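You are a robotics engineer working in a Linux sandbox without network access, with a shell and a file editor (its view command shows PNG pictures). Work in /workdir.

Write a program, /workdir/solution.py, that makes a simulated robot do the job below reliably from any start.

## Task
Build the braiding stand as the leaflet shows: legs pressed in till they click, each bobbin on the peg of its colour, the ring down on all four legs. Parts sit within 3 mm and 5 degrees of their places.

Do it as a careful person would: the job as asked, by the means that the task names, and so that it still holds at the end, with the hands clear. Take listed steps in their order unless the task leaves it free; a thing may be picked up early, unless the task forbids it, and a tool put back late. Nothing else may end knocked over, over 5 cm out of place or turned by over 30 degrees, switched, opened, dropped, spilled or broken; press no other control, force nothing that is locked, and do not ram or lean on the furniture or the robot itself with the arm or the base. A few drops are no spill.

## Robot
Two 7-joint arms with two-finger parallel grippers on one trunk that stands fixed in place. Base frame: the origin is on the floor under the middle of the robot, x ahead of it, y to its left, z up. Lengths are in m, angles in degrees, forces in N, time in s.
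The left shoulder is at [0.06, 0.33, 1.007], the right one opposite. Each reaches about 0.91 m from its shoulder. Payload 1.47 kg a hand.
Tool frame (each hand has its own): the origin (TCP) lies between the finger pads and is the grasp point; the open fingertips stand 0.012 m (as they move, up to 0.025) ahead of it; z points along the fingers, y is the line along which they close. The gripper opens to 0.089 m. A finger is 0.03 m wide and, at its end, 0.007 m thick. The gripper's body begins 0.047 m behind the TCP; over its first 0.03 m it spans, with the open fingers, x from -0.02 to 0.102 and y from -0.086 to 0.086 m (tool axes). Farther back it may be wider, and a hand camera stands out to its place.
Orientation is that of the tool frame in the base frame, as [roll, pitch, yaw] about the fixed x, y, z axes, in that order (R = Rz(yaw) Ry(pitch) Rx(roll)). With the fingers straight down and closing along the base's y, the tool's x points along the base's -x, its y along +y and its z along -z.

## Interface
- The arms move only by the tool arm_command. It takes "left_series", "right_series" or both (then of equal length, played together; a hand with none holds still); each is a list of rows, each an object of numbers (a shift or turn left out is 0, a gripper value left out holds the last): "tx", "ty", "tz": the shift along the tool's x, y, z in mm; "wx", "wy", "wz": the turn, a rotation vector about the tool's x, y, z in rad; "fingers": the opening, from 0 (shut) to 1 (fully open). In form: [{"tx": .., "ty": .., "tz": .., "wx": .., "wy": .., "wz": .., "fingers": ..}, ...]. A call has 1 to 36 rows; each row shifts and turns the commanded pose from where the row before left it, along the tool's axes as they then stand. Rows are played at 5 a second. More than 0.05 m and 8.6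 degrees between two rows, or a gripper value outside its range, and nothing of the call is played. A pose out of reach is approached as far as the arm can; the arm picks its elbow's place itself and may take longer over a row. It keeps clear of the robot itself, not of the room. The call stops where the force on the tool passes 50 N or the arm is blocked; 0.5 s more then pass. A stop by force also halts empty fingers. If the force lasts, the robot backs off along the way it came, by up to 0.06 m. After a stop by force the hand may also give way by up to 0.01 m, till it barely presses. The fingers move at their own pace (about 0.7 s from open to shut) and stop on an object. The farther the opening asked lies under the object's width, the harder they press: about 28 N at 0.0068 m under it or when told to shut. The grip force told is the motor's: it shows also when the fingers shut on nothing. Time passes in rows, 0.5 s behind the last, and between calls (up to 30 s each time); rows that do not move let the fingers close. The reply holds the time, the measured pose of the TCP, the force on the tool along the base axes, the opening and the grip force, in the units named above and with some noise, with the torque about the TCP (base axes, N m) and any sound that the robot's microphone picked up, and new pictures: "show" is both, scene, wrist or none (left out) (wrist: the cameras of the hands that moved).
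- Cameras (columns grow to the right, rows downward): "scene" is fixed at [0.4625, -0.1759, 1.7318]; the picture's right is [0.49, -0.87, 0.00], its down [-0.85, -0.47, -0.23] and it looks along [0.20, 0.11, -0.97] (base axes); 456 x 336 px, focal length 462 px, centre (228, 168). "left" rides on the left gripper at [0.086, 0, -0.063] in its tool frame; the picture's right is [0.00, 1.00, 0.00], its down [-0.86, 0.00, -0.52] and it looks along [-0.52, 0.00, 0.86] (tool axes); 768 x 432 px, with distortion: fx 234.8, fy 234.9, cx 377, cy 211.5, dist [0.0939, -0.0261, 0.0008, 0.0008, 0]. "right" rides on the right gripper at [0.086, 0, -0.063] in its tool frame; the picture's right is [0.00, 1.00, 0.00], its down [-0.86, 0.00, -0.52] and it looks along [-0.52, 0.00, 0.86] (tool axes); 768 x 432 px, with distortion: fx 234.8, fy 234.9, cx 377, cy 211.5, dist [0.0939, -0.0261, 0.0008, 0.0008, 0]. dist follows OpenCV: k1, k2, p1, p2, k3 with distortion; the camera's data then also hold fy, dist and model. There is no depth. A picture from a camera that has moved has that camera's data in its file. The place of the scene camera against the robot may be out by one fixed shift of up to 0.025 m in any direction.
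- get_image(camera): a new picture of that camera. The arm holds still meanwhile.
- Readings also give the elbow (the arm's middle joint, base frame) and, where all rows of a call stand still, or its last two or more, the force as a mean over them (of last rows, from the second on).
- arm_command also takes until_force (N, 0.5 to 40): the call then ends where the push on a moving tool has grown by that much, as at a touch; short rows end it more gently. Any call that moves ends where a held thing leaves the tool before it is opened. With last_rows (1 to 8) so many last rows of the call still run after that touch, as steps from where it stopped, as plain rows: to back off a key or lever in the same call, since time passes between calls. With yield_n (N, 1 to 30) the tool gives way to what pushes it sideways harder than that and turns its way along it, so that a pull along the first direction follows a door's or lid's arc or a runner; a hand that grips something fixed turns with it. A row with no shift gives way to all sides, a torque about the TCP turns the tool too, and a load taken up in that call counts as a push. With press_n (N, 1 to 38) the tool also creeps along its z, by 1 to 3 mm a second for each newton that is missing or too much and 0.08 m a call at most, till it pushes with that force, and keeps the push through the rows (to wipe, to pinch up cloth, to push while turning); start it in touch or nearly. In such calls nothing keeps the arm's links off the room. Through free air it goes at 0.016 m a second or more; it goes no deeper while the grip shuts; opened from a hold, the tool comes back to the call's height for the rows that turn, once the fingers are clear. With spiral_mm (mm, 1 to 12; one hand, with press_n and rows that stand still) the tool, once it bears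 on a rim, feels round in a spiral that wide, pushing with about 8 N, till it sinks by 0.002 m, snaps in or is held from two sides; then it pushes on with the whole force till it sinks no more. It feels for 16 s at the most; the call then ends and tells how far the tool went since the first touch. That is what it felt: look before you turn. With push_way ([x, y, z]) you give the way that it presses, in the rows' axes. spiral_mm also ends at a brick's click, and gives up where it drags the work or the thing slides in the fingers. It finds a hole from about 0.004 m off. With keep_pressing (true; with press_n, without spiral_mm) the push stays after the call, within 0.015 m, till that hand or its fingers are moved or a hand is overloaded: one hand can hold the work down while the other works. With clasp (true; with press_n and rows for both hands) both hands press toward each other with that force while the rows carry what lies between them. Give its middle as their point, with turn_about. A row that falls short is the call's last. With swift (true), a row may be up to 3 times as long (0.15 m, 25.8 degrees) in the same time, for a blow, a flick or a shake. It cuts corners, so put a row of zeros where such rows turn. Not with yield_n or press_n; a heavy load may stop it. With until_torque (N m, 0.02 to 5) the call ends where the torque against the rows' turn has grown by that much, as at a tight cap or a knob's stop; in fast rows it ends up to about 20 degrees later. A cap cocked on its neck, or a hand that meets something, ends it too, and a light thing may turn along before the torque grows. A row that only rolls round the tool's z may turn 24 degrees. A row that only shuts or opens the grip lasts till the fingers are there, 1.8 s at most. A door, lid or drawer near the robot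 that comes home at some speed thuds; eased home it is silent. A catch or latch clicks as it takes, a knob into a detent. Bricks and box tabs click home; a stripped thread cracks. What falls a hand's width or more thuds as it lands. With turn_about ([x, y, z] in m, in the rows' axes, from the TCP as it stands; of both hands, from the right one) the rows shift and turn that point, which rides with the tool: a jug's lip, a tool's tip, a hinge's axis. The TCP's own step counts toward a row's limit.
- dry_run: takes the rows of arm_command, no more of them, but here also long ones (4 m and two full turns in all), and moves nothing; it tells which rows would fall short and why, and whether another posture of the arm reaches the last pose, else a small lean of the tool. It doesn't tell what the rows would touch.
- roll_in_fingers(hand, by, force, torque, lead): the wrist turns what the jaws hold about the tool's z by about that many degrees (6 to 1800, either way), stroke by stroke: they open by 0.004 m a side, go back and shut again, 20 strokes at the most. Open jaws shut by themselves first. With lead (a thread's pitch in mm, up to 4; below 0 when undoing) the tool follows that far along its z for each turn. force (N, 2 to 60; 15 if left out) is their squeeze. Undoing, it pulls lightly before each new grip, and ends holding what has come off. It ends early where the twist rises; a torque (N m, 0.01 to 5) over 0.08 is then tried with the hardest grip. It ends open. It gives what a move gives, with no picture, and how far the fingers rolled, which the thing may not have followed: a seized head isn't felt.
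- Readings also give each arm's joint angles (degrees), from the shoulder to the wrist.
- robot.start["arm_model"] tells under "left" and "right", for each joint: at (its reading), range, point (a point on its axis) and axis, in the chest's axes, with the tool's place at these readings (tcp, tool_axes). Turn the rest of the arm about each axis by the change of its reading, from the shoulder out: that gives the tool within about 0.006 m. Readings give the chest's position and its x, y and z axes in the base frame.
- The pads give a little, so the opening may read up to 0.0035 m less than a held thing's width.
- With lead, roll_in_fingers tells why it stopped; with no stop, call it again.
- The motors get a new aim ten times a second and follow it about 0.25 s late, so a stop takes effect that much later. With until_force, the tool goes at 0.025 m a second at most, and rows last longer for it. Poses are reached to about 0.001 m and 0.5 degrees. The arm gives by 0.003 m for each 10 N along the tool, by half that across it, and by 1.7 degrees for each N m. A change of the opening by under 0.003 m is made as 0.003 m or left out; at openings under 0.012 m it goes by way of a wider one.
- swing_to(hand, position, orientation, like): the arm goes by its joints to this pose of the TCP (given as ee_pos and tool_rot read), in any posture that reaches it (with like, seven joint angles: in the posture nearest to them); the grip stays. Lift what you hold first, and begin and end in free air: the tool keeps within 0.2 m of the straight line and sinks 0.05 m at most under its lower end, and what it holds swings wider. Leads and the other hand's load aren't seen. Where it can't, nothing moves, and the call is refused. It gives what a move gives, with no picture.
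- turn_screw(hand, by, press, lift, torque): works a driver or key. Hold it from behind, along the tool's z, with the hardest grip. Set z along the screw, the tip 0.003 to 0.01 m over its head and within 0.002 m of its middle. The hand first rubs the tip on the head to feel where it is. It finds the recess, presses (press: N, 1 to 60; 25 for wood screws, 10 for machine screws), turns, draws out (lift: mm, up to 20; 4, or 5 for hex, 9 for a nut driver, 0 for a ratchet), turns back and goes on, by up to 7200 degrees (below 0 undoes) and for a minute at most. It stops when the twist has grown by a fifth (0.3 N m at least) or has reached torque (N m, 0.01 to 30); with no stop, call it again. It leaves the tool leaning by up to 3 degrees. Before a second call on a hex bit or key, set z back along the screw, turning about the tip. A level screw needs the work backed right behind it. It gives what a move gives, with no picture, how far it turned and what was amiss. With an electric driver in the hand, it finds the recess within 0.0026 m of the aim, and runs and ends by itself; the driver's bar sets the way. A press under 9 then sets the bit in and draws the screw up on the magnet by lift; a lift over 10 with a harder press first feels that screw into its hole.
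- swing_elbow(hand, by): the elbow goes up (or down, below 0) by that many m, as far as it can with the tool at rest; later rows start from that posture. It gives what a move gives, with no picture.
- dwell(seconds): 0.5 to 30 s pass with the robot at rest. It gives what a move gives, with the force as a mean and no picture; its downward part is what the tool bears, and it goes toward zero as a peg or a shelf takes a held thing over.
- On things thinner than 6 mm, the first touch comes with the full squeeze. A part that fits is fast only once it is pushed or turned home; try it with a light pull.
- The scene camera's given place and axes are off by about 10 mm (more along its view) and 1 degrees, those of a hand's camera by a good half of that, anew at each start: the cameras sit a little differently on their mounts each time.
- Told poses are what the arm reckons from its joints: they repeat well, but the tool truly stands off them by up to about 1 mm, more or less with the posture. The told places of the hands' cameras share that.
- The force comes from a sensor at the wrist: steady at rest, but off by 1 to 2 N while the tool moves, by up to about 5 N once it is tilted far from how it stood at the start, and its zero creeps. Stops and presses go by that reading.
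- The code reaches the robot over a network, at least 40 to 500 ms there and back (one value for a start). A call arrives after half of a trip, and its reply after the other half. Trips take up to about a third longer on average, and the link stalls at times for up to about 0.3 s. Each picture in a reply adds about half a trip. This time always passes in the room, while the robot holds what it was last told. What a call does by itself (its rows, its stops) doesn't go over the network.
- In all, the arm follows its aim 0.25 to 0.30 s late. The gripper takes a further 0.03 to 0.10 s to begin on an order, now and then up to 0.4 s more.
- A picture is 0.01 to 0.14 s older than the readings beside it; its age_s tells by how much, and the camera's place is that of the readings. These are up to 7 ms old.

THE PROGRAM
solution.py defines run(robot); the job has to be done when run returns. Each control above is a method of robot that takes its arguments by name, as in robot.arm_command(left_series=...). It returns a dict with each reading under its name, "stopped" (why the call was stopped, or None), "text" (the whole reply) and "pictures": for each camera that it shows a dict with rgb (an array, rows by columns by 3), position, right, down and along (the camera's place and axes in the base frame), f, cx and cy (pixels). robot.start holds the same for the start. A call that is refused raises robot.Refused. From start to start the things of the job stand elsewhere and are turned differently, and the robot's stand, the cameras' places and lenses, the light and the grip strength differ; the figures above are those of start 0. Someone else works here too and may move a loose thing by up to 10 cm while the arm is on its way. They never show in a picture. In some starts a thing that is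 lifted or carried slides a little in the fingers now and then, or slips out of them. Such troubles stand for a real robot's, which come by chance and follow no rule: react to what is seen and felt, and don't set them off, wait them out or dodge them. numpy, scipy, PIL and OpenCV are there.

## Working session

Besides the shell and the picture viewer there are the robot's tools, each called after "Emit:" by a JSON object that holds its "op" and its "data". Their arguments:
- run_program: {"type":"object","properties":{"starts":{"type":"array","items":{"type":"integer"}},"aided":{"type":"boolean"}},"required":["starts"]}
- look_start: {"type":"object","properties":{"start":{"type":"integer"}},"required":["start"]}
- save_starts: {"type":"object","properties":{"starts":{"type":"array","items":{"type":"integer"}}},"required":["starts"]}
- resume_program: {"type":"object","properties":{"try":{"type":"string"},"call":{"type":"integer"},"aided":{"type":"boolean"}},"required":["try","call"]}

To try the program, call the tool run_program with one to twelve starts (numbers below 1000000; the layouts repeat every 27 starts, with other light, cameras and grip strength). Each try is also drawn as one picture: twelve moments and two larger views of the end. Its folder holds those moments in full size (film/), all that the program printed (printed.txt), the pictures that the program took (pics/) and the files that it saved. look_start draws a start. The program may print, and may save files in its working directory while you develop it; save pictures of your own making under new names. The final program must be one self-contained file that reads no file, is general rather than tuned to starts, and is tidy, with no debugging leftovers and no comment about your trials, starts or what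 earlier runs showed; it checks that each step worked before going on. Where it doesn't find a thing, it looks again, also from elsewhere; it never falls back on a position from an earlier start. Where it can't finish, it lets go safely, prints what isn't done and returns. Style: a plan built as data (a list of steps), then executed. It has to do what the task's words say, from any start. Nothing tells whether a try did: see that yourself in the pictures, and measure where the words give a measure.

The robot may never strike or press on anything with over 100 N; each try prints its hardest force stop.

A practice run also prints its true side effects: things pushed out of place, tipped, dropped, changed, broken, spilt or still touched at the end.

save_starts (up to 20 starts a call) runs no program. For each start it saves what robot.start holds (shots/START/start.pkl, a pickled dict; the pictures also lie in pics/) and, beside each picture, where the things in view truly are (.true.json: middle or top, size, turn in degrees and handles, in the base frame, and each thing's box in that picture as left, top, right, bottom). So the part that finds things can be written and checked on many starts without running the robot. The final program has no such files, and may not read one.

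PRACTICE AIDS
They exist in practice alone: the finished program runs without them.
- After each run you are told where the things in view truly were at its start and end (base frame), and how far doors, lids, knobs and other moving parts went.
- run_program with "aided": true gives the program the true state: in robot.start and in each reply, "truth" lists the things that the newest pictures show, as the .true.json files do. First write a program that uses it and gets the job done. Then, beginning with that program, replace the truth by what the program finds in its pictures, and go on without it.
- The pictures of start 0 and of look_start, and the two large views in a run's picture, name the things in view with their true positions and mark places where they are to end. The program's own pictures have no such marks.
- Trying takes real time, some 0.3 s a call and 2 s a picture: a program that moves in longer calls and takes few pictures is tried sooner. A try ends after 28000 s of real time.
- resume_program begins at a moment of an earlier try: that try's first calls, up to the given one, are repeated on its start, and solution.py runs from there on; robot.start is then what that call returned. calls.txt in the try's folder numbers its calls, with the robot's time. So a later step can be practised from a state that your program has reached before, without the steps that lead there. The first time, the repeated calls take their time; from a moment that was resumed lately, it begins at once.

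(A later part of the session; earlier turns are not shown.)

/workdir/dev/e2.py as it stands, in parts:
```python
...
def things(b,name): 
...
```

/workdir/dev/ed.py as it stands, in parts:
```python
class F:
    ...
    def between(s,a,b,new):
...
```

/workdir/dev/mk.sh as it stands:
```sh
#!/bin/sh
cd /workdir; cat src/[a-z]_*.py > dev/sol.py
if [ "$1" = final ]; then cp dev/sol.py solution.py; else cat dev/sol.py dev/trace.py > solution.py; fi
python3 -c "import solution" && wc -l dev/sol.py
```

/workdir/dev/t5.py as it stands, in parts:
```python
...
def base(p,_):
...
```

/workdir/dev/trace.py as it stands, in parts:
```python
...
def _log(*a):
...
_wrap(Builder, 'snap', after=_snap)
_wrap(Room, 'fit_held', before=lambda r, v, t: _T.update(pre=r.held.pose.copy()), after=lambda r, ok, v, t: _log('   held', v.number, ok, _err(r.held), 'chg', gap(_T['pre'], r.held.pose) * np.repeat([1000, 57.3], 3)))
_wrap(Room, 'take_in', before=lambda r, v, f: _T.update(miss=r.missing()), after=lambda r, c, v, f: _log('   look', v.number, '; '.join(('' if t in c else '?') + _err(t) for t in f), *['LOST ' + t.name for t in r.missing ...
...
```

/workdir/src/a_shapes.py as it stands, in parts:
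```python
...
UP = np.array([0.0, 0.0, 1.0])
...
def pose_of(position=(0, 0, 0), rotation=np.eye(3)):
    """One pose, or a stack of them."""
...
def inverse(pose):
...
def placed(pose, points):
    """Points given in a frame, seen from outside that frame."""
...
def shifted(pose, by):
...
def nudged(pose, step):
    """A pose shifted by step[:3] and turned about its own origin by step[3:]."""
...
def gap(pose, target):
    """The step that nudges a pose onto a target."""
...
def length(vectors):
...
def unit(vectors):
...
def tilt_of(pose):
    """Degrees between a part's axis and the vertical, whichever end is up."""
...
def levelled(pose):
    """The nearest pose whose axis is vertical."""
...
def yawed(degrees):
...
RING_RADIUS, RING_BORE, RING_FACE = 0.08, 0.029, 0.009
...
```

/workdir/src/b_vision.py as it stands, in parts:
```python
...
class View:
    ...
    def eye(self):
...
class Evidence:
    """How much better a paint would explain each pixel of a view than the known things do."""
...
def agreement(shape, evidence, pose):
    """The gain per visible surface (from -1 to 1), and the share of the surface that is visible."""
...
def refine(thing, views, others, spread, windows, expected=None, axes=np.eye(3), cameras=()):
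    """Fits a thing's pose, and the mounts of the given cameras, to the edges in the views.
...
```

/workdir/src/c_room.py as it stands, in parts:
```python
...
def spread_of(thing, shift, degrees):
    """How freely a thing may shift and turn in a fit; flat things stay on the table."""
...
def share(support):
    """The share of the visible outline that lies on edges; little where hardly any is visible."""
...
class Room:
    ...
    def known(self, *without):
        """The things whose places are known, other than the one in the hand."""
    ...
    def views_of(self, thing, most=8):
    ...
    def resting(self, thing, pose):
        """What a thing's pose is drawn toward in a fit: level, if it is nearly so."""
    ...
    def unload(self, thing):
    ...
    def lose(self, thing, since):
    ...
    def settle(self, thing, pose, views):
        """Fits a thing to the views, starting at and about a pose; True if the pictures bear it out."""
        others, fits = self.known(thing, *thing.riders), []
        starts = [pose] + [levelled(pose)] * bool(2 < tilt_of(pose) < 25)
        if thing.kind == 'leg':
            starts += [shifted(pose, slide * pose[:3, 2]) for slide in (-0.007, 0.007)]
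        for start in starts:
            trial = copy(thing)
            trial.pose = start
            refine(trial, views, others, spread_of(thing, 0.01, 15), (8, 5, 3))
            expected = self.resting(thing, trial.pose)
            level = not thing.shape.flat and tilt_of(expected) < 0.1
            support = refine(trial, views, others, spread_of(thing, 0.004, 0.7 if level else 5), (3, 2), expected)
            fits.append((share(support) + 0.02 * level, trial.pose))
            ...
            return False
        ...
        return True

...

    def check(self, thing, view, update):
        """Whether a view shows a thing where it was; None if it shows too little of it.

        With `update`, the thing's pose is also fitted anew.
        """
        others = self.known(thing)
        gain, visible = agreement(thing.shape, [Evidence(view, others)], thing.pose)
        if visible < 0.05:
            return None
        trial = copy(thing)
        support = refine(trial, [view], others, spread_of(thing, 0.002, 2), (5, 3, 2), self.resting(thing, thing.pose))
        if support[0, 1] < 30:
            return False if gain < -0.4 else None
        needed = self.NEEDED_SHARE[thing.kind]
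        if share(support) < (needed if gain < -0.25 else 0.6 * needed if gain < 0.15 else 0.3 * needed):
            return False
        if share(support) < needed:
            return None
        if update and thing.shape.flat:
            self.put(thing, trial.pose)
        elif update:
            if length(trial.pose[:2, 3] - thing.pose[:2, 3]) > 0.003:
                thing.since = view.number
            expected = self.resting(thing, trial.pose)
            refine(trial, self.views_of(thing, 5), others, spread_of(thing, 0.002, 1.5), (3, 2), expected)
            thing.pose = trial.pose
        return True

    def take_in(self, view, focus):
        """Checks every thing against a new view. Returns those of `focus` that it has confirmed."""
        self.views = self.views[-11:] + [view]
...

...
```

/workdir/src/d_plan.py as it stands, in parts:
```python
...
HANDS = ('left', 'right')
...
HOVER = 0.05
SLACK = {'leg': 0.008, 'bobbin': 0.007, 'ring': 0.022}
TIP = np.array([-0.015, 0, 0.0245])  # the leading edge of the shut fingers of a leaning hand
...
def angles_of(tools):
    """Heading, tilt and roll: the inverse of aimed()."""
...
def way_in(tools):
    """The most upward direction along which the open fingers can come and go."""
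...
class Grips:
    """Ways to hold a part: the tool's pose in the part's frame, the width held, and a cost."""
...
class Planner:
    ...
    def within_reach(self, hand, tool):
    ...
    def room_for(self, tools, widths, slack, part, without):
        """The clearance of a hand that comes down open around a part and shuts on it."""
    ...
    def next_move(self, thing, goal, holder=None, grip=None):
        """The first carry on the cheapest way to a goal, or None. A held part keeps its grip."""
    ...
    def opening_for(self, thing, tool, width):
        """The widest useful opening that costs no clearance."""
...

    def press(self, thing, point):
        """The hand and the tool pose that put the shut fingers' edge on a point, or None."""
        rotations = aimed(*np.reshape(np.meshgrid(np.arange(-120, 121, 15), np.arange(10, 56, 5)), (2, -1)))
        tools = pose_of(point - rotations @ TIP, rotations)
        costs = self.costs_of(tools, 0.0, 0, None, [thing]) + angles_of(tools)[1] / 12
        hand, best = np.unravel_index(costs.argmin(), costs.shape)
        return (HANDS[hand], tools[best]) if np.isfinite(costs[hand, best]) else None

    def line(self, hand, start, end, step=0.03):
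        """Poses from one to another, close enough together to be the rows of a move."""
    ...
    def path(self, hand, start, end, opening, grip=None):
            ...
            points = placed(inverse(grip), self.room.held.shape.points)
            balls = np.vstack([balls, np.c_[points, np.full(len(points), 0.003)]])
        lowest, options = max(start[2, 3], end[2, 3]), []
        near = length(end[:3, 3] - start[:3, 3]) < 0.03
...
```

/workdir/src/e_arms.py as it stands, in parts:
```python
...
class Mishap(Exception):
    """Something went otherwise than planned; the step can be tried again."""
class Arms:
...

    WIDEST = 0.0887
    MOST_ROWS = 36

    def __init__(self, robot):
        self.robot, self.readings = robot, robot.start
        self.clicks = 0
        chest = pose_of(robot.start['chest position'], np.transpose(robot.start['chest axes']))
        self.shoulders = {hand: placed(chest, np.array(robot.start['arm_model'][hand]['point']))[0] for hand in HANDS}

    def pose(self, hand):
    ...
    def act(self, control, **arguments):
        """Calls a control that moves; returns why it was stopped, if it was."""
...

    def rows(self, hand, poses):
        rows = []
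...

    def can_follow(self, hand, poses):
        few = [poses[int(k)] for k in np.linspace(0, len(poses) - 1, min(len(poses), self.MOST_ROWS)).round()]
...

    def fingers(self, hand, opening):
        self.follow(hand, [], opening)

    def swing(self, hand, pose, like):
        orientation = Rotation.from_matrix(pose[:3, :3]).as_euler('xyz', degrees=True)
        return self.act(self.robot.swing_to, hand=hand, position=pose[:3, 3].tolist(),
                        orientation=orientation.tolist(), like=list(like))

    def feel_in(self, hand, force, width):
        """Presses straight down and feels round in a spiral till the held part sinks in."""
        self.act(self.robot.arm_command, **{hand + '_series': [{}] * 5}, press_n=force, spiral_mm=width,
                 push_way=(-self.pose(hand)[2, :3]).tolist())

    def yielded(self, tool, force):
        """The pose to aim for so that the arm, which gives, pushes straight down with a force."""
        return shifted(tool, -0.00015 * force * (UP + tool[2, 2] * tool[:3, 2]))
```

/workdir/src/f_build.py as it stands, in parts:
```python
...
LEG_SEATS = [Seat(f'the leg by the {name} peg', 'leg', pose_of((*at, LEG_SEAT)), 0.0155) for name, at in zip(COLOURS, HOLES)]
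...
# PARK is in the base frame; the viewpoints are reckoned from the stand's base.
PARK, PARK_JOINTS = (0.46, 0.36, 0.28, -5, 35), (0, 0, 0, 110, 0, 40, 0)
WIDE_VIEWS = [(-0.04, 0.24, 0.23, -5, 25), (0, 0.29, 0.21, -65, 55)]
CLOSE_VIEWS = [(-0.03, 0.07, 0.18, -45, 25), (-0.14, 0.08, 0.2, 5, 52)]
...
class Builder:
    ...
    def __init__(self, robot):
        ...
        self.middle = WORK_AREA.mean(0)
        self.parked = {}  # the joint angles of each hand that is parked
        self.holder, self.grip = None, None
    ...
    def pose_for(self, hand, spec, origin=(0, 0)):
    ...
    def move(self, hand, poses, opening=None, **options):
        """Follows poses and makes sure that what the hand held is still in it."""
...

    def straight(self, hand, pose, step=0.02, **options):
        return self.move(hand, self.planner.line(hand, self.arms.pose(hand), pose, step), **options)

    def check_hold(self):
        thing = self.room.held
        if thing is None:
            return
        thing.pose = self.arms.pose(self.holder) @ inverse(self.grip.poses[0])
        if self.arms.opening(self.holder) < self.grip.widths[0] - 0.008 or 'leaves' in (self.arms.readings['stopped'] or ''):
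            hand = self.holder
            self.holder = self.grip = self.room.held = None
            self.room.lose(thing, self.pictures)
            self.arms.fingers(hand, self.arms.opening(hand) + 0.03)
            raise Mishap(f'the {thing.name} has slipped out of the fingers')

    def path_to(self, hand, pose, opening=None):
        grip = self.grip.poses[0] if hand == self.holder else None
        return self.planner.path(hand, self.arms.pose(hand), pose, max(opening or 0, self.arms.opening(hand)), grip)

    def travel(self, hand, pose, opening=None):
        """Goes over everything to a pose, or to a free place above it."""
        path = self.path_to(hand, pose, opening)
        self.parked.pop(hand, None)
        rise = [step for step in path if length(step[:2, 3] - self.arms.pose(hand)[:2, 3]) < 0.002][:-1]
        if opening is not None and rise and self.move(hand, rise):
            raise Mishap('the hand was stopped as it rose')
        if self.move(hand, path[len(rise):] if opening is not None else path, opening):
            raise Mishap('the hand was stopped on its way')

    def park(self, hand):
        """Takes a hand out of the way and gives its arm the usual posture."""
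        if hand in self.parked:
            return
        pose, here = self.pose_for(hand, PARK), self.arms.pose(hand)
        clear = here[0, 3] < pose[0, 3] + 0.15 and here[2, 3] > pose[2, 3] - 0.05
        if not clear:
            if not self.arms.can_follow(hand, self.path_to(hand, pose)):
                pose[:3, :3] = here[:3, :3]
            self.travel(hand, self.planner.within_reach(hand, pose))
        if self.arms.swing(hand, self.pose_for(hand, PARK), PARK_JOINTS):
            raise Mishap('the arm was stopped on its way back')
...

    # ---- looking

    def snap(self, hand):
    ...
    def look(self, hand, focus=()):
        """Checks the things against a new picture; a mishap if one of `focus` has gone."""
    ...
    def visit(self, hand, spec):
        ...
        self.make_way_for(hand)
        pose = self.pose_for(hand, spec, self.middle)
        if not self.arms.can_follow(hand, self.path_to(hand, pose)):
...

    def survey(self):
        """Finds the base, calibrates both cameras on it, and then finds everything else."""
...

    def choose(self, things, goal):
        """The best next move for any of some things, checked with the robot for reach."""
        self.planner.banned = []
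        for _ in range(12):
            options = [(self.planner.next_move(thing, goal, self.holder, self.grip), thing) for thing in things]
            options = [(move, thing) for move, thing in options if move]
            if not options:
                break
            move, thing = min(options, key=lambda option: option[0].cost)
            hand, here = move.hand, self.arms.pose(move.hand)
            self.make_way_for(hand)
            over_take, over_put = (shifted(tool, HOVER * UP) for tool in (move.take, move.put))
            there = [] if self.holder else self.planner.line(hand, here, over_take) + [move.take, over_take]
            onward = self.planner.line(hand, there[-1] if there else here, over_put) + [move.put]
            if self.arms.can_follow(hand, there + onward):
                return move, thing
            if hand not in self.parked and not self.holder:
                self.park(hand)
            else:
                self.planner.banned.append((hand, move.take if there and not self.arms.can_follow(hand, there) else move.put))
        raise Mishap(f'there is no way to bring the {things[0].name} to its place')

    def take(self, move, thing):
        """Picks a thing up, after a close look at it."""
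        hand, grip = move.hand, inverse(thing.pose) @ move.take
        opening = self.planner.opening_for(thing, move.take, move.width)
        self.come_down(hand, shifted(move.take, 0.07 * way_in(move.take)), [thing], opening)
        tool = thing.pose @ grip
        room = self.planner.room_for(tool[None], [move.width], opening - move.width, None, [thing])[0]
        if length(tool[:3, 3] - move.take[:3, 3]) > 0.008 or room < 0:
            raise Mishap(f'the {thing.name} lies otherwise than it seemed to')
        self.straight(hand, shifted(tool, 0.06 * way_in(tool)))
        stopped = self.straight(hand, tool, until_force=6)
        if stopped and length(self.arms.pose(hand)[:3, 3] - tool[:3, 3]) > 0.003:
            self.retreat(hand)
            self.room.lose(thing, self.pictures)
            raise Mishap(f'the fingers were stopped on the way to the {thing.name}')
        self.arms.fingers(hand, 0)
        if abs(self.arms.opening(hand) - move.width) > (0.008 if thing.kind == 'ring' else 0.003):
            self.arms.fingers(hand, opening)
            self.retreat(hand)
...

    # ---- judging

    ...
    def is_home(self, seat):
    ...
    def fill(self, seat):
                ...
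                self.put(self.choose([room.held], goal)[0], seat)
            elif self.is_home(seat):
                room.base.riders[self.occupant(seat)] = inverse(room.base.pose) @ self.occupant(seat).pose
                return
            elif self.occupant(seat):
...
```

```bash
cd /workdir/dev; python3 - <<'E'
from ed import F
with F('e_arms.py') as f:
    f("""        self.clicks = 0
""","""        self.clicks = 0
        self.aims = {hand: self.pose(hand) for hand in HANDS}  # the commanded poses, from which rows go on
""")
    f.between("    def rows(self, hand, poses):","    def can_follow(","""    def note_aim(self, hand, aim):
        \"\"\"Keeps track of the commanded pose, which the tool is close to unless it bears on something.\"\"\"
        off = gap(aim, self.pose(hand))
        close = length(off[:3]) < 0.002 and length(off[3:]) < 0.015
        bearing = self.readings[hand + '_wrist_force'][2] > 5 and not self.readings['stopped']
        self.aims[hand] = aim if bearing else nudged(aim, 0.35 * off) if close else self.pose(hand)

    def rows(self, hand, poses):
        rows = []
        for before, after in zip([self.aims[hand], *poses], poses):
            step = gap(np.eye(4), inverse(before) @ after) * np.repeat([1000, 1], 3)
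            rows.append(dict(zip(('tx', 'ty', 'tz', 'wx', 'wy', 'wz'), step.tolist())))
        return rows

    def follow(self, hand, poses, opening=None, **options):
        \"\"\"Moves through poses and comes to rest; returns why it was stopped, if it was.\"\"\"
        poses = [*poses, *poses[-1:]]
        for first in range(0, len(poses), self.MOST_ROWS):
            part = poses[first:first + self.MOST_ROWS]
            rows = self.rows(hand, part)
            if opening is not None:
                rows[0]['fingers'] = min(opening / self.WIDEST, 1.0)
            stopped = self.act(self.robot.arm_command, **{hand + '_series': rows}, **options)
            self.note_aim(hand, part[-1])
            if stopped:
                return stopped
        return None

""")
    f.between("    def fingers(self","    def feel_in(","""    def fingers(self, hand, opening):
        if self.act(self.robot.arm_command, **{hand + '_series': [{'fingers': min(opening / self.WIDEST, 1.0)}]}):
            self.aims[hand] = self.pose(hand)

    def swing(self, hand, pose, like):
        orientation = Rotation.from_matrix(pose[:3, :3]).as_euler('xyz', degrees=True)
        stopped = self.act(self.robot.swing_to, hand=hand, position=pose[:3, 3].tolist(),
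                           orientation=orientation.tolist(), like=list(like))
        self.note_aim(hand, pose)
        return stopped

""")
    f.between("\n    def yielded(",None,"""        self.aims[hand] = self.pose(hand)
""")
with F('c_room.py') as f:
    f.between("    def check(self","    def take_in(",'''    def check(self, thing, view, update):
        """Whether a view shows a thing where it was; None if it shows too little of it.

        With `update`, the thing's pose is also fitted anew.
        """
        others = self.known(thing)
        gain, visible = agreement(thing.shape, [Evidence(view, others)], thing.pose)
        if visible < 0.05:
            return None
        trial, expected = copy(thing), self.resting(thing, thing.pose)
        upright = thing.kind in ('leg', 'bobbin') and tilt_of(expected) < 0.1
        spread = spread_of(thing, 0.002, 0.15 if upright else 2)
        support = refine(trial, [view], others, spread, (5, 3, 2), expected)
        if support[0, 1] < 30:
            return False if gain < -0.4 else None
        needed = self.NEEDED_SHARE[thing.kind]
        if share(support) < (needed if gain < -0.25 else 0.6 * needed if gain < 0.15 else 0.3 * needed):
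            return False
        if share(support) < needed:
            return None
        if update and thing.shape.flat:
            self.put(thing, trial.pose)
        elif update:
            if length(trial.pose[:2, 3] - thing.pose[:2, 3]) > 0.003:
                thing.since = view.number
            refine(trial, self.views_of(thing, 5), others, spread, (3, 2), self.resting(thing, trial.pose))
            thing.pose = trial.pose
        return True

''')
    f("spread_of(thing, 0.004, 0.7 if level else 5)","spread_of(thing, 0.004, 0.4 if level else 5)")
with F('d_plan.py') as f:
    f("np.full(len(points), 0.003)]])","np.full(len(points), 0.003)]])\n            balls = np.vstack([balls, balls[-len(points):] - np.r_[0.02 * start[2, :3], 0]])")
with F('f_build.py') as f:
    f("PARK, PARK_JOINTS = (0.46, 0.36, 0.28, -5, 35), (0, 0, 0, 110, 0, 40, 0)","PARK = (0.46, 0.36, 0.28, -15, 35)")
    f("WIDE_VIEWS = [","USUAL_JOINTS = (0, 0, 0, 110, 0, 40, 0)\nWIDE_VIEWS = [")
    f("self.parked = {}  # the joint angles of each hand that is parked","self.parked = set()")
    f.between("    def straight(self","    # ---- looking",'''    def straight(self, hand, pose, step=0.02, **options):
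        return self.move(hand, self.planner.line(hand, self.arms.aims[hand], pose, step), **options)

    def check_hold(self):
        thing, hand = self.room.held, self.holder
        if thing is None:
            return
        thing.pose = self.arms.pose(hand) @ inverse(self.grip.poses[0])
        if self.arms.opening(hand) < self.grip.widths[0] - 0.008:
            self.holder = self.grip = self.room.held = None
            self.room.lose(thing, self.pictures)
            raise Mishap(f'the {thing.name} has slipped out of the fingers')

    def path_to(self, hand, pose, opening=None):
        grip = self.grip.poses[0] if hand == self.holder else None
        return self.planner.path(hand, self.arms.aims[hand], pose, max(opening or 0, self.arms.opening(hand)), grip)

    def unwind(self, hand, pose):
        """Lifts a hand and swings it to a place high above a pose, with the arm in its usual posture."""
        height = self.room.table + PARK[2]
        here, there = (self.planner.within_reach(hand, shifted(tool, max(height - tool[2, 3], 0) * UP))
                       for tool in (self.arms.aims[hand], pose))
        if here[2, 3] > self.arms.pose(hand)[2, 3] + 0.01:
            self.straight(hand, here, 0.03)
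        stopped = self.arms.swing(hand, there, USUAL_JOINTS)
        self.check_hold()
        if stopped:
            raise Mishap('the arm was stopped in its swing')

    def travel(self, hand, pose, opening=None, onward=()):
        """Goes over everything to a pose, or to a free place above it; False if that or the way on is out of reach."""
        self.parked.discard(hand)
        path = self.path_to(hand, pose, opening)
        if not self.arms.can_follow(hand, [*path, pose, *onward]):
            self.unwind(hand, pose)
            path = self.path_to(hand, pose, opening)
            if not self.arms.can_follow(hand, [*path, pose, *onward]):
                return False
        rise = [step for step in path if length(step[:2, 3] - self.arms.aims[hand][:2, 3]) < 0.002][:-1]
        if opening is not None and rise and self.move(hand, rise):
            raise Mishap('the hand was stopped as it rose')
        if self.move(hand, path[len(rise):] if opening is not None else path, opening):
            raise Mishap('the hand was stopped on its way')
        if length(self.arms.pose(hand)[:3, 3] - path[-1][:3, 3]) > 0.005:
            self.unwind(hand, pose)
        return True

    def park(self, hand):
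        """Takes a hand out of the way and gives its arm the usual posture."""
        if hand not in self.parked:
            self.unwind(hand, self.pose_for(hand, PARK))
            self.parked.add(hand)

    def make_way_for(self, hand):
        self.park(HANDS[hand == 'left'])

    def park_both(self):
        try:
            self.park('right')
        except Mishap:
            self.park('left')
        for hand in HANDS:
            self.park(hand)

    def come_down(self, hand, tool, lift, focus, opening=None):
        """Brings a hand to `lift` short of a pose, looking as it goes. Returns what the last look confirmed."""
        hover = shifted(tool, lift)
        self.make_way_for(hand)
        if not self.travel(hand, hover, opening, [tool]):
            self.planner.banned.append((hand, tool))
            raise Mishap('the arm does not reach there')
        if self.arms.pose(hand)[2, 3] > hover[2, 3] + 0.015:
            before = self.positions(focus)
            self.look(hand, focus)
            if length(self.positions(focus) - before).max(initial=0) > 0.006:
                raise Mishap('things are not quite as they seemed')
        if length(self.arms.pose(hand)[:3, 3] - hover[:3, 3]) > 0.004 and self.straight(hand, hover, until_force=6):
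            self.back_off(hand, tool, 'the hand touched something on its way down')
        return self.look(hand, focus)

    def positions(self, things):
        return np.reshape([thing.pose[:3, 3] for thing in [*things, self.room.held] if thing], (-1, 3))

    def retreat(self, hand):
        tool = self.arms.aims[hand]
        self.move(hand, [self.planner.within_reach(hand, shifted(tool, way * way_in(tool))) for way in (0.006, 0.02, 0.045, 0.07)])

    def back_off(self, hand, tool, trouble):
        """Gives up on a tool pose: draws the hand back, looks again and reports the mishap."""
        self.planner.banned.append((hand, tool))
        self.retreat(hand)
        self.look(hand)
        raise Mishap(trouble)

''')
    f.between("        pose = self.pose_for(hand, spec, self.middle)","    def survey(","""        return self.travel(hand, self.pose_for(hand, spec, self.middle), None if hand == self.holder else self.arms.WIDEST)

""")
    f.between("    def choose(","    # ---- judging",'''    def choose(self, things, goal):
        """The best next move for any of some things; tool poses that have failed are the last choice."""
        for _ in range(2):
            options = [(self.planner.next_move(thing, goal, self.holder, self.grip), thing) for thing in things]
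            options = [(move, thing) for move, thing in options if move]
            if options:
                return min(options, key=lambda option: option[0].cost + (option[0].hand in self.parked))
            self.planner.banned = []
        raise Mishap(f'there is no way to bring the {things[0].name} to its place')

    def take(self, move, thing):
        """Picks a thing up, after a close look at it."""
        hand, grip = move.hand, inverse(thing.pose) @ move.take
        opening = self.planner.opening_for(thing, move.take, move.width)
        self.come_down(hand, move.take, 0.07 * way_in(move.take), [thing], opening)
        tool = thing.pose @ grip
        room = self.planner.room_for(tool[None], [move.width], opening - move.width, None, [thing])[0]
        if length(tool[:3, 3] - move.take[:3, 3]) > 0.008 or room < 0:
            raise Mishap(f'the {thing.name} lies otherwise than it seemed to')
        self.straight(hand, shifted(tool, 0.06 * way_in(tool)))
        self.straight(hand, tool, until_force=6)
        if length(self.arms.pose(hand)[:3, 3] - tool[:3, 3]) > 0.003:
            self.room.lose(thing, self.pictures)
            self.back_off(hand, move.take, f'the fingers were stopped on the way to the {thing.name}')
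        self.arms.fingers(hand, 0)
        if abs(self.arms.opening(hand) - move.width) > (0.008 if thing.kind == 'ring' else 0.003):
            self.arms.fingers(hand, opening)
            self.room.lose(thing, self.pictures)
            self.back_off(hand, move.take, f'the fingers have missed the {thing.name}')
        self.room.unload(thing)
        self.holder, self.room.held = hand, thing
        self.grip = Grips(grip[None], np.array([self.arms.opening(hand)]), np.zeros(1))
        self.move(hand, [shifted(self.arms.aims[hand], height * UP) for height in (0.003, 0.008, 0.016, 0.028, HOVER)])
        self.look(hand)

    def height_over(self, tool):
        return self.arms.pose(self.holder)[2, 3] - tool[2, 3]

    def slide_in(self, tool, depth):
        """Lowers the held part into its hole or onto its peg, feeling for it if it bears on the rim."""
        hand = self.holder
        self.straight(hand, shifted(tool, (depth + 0.012) * UP), until_force=5)
        self.straight(hand, shifted(tool, -0.002 * UP), step=0.003, until_force=5)
        if depth - 0.005 < self.height_over(tool) < depth + 0.006:
            self.arms.feel_in(hand, 14, 5)
            self.check_hold()
        if self.height_over(tool) > depth - 0.005:
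            self.back_off(hand, tool, f'the {self.room.held.name} has not gone in')

    def push(self, hand, force):
        """Pushes straight down, from a touch, with up to a force; True if there was a click."""
        clicks = self.arms.clicks
        self.straight(hand, shifted(self.arms.aims[hand], -self.arms.GIVE * force * UP), 0.002, until_force=force)
        return self.arms.clicks > clicks

    def put(self, move, seat):
        """Brings the held thing to the end of a move and lets go of it."""
        room, hand, thing = self.room, self.holder, self.room.held
        anchor = room.base if move.final else room.rest if thing.kind == 'ring' else room.board
        place = inverse(anchor.pose) @ move.put @ inverse(self.grip.poses[0])
        focus = [room.base] * move.final
        if self.come_down(hand, move.put, HOVER * UP, focus) != focus:
            self.room.take_in(self.snap(HANDS[hand == 'left']), [])
        if anchor.pose is None:
            raise Mishap(f'the {anchor.name} is not where it was')
        tool = anchor.pose @ place @ self.grip.poses[0]
        change = gap(move.put, tool)
        if length(change[:3]) > 0.008 or length(change[3:]) > 0.08:
            return
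        if move.final or (thing.kind == 'leg' and tilt_of(move.pose) < 1):
            clicks = self.arms.clicks
            self.slide_in(tool, seat.depth if seat else LEG_SEATS[0].depth)
            height = self.height_over(tool)
            if move.final and (thing.kind == 'leg' or height > 0.002):
                self.push(hand, 18)
            if move.final and self.arms.clicks > clicks:
                self.clicked.add(seat)
        else:
            self.straight(hand, shifted(tool, 0.012 * UP), until_force=5)
            self.straight(hand, shifted(tool, -0.004 * UP), step=0.002, until_force=3)
        height = max(self.height_over(tool), 0)
        self.let_go()
        thing.pose = shifted(anchor.pose @ place, height * UP * move.final)
        if move.final:
            room.base.riders[thing] = inverse(room.base.pose) @ thing.pose
        self.look(hand, focus + [thing])

    def let_go(self):
        hand, thing = self.holder, self.room.held
        opening = self.grip.widths[0] + SLACK[thing.kind]
        self.holder = self.grip = self.room.held = None
        thing.since = self.pictures
        self.arms.fingers(hand, opening)
        self.retreat(hand)

    def press(self, thing, seat):
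        """Presses a part home with the tips of the shut fingers."""
        points = [thing.pose[:3, 3] + thing.shape.hull[0].half[2] * UP]
        if thing.kind == 'ring':
            points = placed(thing.pose, 0.055 * yawed([0, 90, 180, 270])[:, :, 0]) + RING_FACE * UP
            points = points[np.argsort(-points[:, 2])]
        for point in points:
            found = self.planner.press(thing, point, self.parked)
            if found is None:
                self.planner.banned = []
                raise Mishap(f'there is no room to press the {thing.name} home')
            hand, tool = found
            offset = tool[:3, 3] - thing.pose[:3, 3]
            self.come_down(hand, tool, 0.03 * UP, [self.room.base, thing], 0)
            tool = pose_of(thing.pose[:3, 3] + offset, tool[:3, :3])
            self.straight(hand, shifted(tool, 0.01 * UP))
            if not self.straight(hand, shifted(tool, -0.008 * UP), 0.003, until_force=4):
                self.back_off(hand, tool, f'the fingertips have missed the {thing.name}')
            if any(self.push(hand, force) for force in ((27, 40) if thing.kind == 'leg' else (20,))):
                self.clicked.add(seat)
            self.retreat(hand)
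        self.presses[seat] = self.presses.get(seat, 0) + 1
        thing.since = self.pictures
        self.room.base.riders[thing] = seat.pose @ pose_of(rotation=levelled(inverse(self.room.base.pose) @ thing.pose)[:3, :3])
        self.room.put(self.room.base, self.room.base.pose)
        self.look(hand, [self.room.base, thing])

''')
    f("""            elif self.is_home(seat):
""","""            elif self.is_home(seat):
                self.planner.banned = []
""")
with F('e_arms.py') as f:
    f("    MOST_ROWS = 36\n","    MOST_ROWS = 36\n    GIVE = 0.0012  # the most that an outstretched arm yields upward for each N\n")
with F('d_plan.py') as f:
    f("    def press(self, thing, point):","    def press(self, thing, point, parked):")
    f("        tools = pose_of(point - rotations @ TIP, rotations)\n","        tools = pose_of(point - rotations @ TIP - 0.0015 * unit(rotations[:, :, 2] * [1, 1, 0]), rotations)\n")
    f("angles_of(tools)[1] / 12\n","angles_of(tools)[1] / 12\n        costs += [[hand in parked] for hand in HANDS]\n")
E
python3 - <<'E'
import re
s=open('/workdir/dev/trace.py').read()
s=s.replace("_log('   held', v.number, ok,","_log('   held', v.number, round(ok, 2),")
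open('/workdir/dev/trace.py','w').write(s)
E
sh mk.sh
```

```text
1712 dev/sol.py
```

Emit:
{"op": "run_program", "data": {"starts": [2,0], "aided": true}}

```text
start 2: the program ran to its end; ended at 548 s after 285 calls; force stops 0; side effects: none; picture: runs/015_start2/film.png
truly, at the start (base frame, m): braiding stand base middle [0.686, -0.099, 0.763], turned -81.0 degrees; braiding bobbin middle [0.689, 0.086, 0.771], turned 10.0 degrees; braiding bobbin middle [0.506, -0.062, 0.76], turned 83.0 degrees; braiding bobbin middle [0.747, 0.086, 0.771], turned 60.0 degrees; braiding bobbin middle [0.631, 0.086, 0.771], turned -40.0 degrees; braiding ring middle [0.631, -0.364, 0.776], turned -82.0 degrees; stand leg middle [0.573, 0.156, 0.813], turned -90.0 degrees; stand leg middle [0.631, 0.156, 0.813], turned -90.0 degrees; stand leg middle [0.689, 0.156, 0.813], turned -90.0 degrees; stand leg middle [0.747, 0.156, 0.813], turned -90.0 degrees; leg board middle [0.66, 0.12, 0.755], turned -90.0 degrees; spool pack middle [0.572, 0.425, 0.759], turned -95.0 degrees; spool pack middle [0.66, 0.425, 0.759], turned -84.0 degrees; spool pack middle [0.572, 0.519, 0.759], turned -86.0 degrees; mat middle [0.66, 0.472, 0.742], turned -90.0 degrees; clasp tin middle [0.748, 0.425, 0.756], turned -90.0 degrees
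truly, at the end (base frame, m): braiding stand base middle [0.682, -0.09, 0.763], turned -85.0 degrees; braiding bobbin middle [0.602, -0.023, 0.784], turned -4.0 degrees; braiding bobbin middle [0.615, -0.17, 0.784], turned 78.0 degrees; braiding bobbin middle [0.762, -0.157, 0.784], turned 90.0 degrees; braiding bobbin middle [0.749, -0.01, 0.784], turned -60.0 degrees; braiding ring middle [0.682, -0.09, 0.859], turned -85.0 degrees; stand leg middle [0.724, -0.126, 0.807], turned -134.0 degrees; stand leg middle [0.717, -0.048, 0.808], turned -114.0 degrees; stand leg middle [0.646, -0.132, 0.807], turned -114.0 degrees; stand leg middle [0.639, -0.055, 0.807], turned -111.0 degrees; spool pack middle [0.572, 0.425, 0.759], turned -95.0 degrees; ring rest middle [0.631, -0.364, 0.753], turned -82.0 degrees; spool pack middle [0.572, 0.519, 0.759], turned -86.0 degrees; spool pack middle [0.66, 0.425, 0.759], turned -84.0 degrees; calculator middle [0.3, -0.58, 0.81], turned 174.0 degrees; mat middle [0.66, 0.472, 0.742], turned -90.0 degrees
press in the leg by the yellow peg: the base is not where it was.
The stand is built.

start 0: the program ran to its end; ended at 965 s after 371 calls; force stops 0; side effects: none; picture: runs/015_start0/film.png
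truly, at the start (base frame, m): braiding stand base middle [0.662, -0.184, 0.763], turned -93.0 degrees; braiding bobbin middle [0.688, -0.013, 0.771], turned 14.0 degrees; braiding bobbin middle [0.669, 0.137, 0.76], turned 122.0 degrees; braiding bobbin middle [0.756, -0.03, 0.771], turned 115.0 degrees; braiding bobbin middle [0.63, -0.017, 0.771], turned -36.0 degrees; braiding ring middle [0.69, -0.414, 0.776], turned -77.0 degrees; stand leg middle [0.567, 0.049, 0.813], turned -86.0 degrees; stand leg middle [0.625, 0.053, 0.813], turned -86.0 degrees; stand leg middle [0.683, 0.057, 0.813], turned -86.0 degrees; stand leg middle [0.741, 0.061, 0.813], turned -86.0 degrees; spool pack middle [0.572, 0.325, 0.759], turned -95.0 degrees; spool pack middle [0.66, 0.325, 0.759], turned -84.0 degrees; spool pack middle [0.572, 0.419, 0.759], turned -86.0 degrees; mat middle [0.66, 0.372, 0.742], turned -90.0 degrees; spool pack middle [0.66, 0.419, 0.759], turned -92.0 degrees; leg board middle [0.656, 0.019, 0.755], turned -86.0 degrees
truly, at the end (base frame, m): braiding stand base middle [0.657, -0.179, 0.763], turned -92.0 degrees; braiding bobbin middle [0.713, -0.06, 0.765], turned -130.0 degrees; braiding bobbin middle [0.58, -0.25, 0.784], turned 116.0 degrees; braiding bobbin middle [0.728, -0.256, 0.784], turned -159.0 degrees; braiding bobbin middle [0.735, -0.109, 0.784], turned -75.0 degrees; braiding ring middle [0.69, -0.414, 0.776], turned -77.0 degrees; stand leg middle [0.694, -0.22, 0.807], turned -108.0 degrees; stand leg middle [0.616, -0.216, 0.807], turned -103.0 degrees; stand leg middle [0.62, -0.138, 0.807], turned -96.0 degrees; stand leg middle [0.698, -0.142, 0.807], turned -97.0 degrees; spool pack middle [0.572, 0.325, 0.759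], turned -95.0 degrees; spool pack middle [0.572, 0.419, 0.759], turned -86.0 degrees; spool pack middle [0.66, 0.325, 0.759], turned -84.0 degrees; spool pack middle [0.66, 0.419, 0.759], turned -92.0 degrees; mat middle [0.66, 0.372, 0.742], turned -90.0 degrees; ring rest middle [0.69, -0.414, 0.753], turned -77.0 degrees
put the red bobbin on its peg: the red bobbin has slipped out of the fingers.
put the red bobbin on its peg: the red bobbin is not where it was.
put the red bobbin on its peg: the base is not to be found.
put the red bobbin on its peg: the base is not to be found.
put the red bobbin on its peg: the base is not to be found.
put the red bobbin on its peg: the base is not to be found.
put the red bobbin on its peg: the base is not to be found.
put the red bobbin on its peg: the red bobbin has slipped out of the fingers.
Not done: put the red bobbin on its peg; check the legs and the bobbins; put the ring down on the legs; check the whole stand; take the hands away.
```

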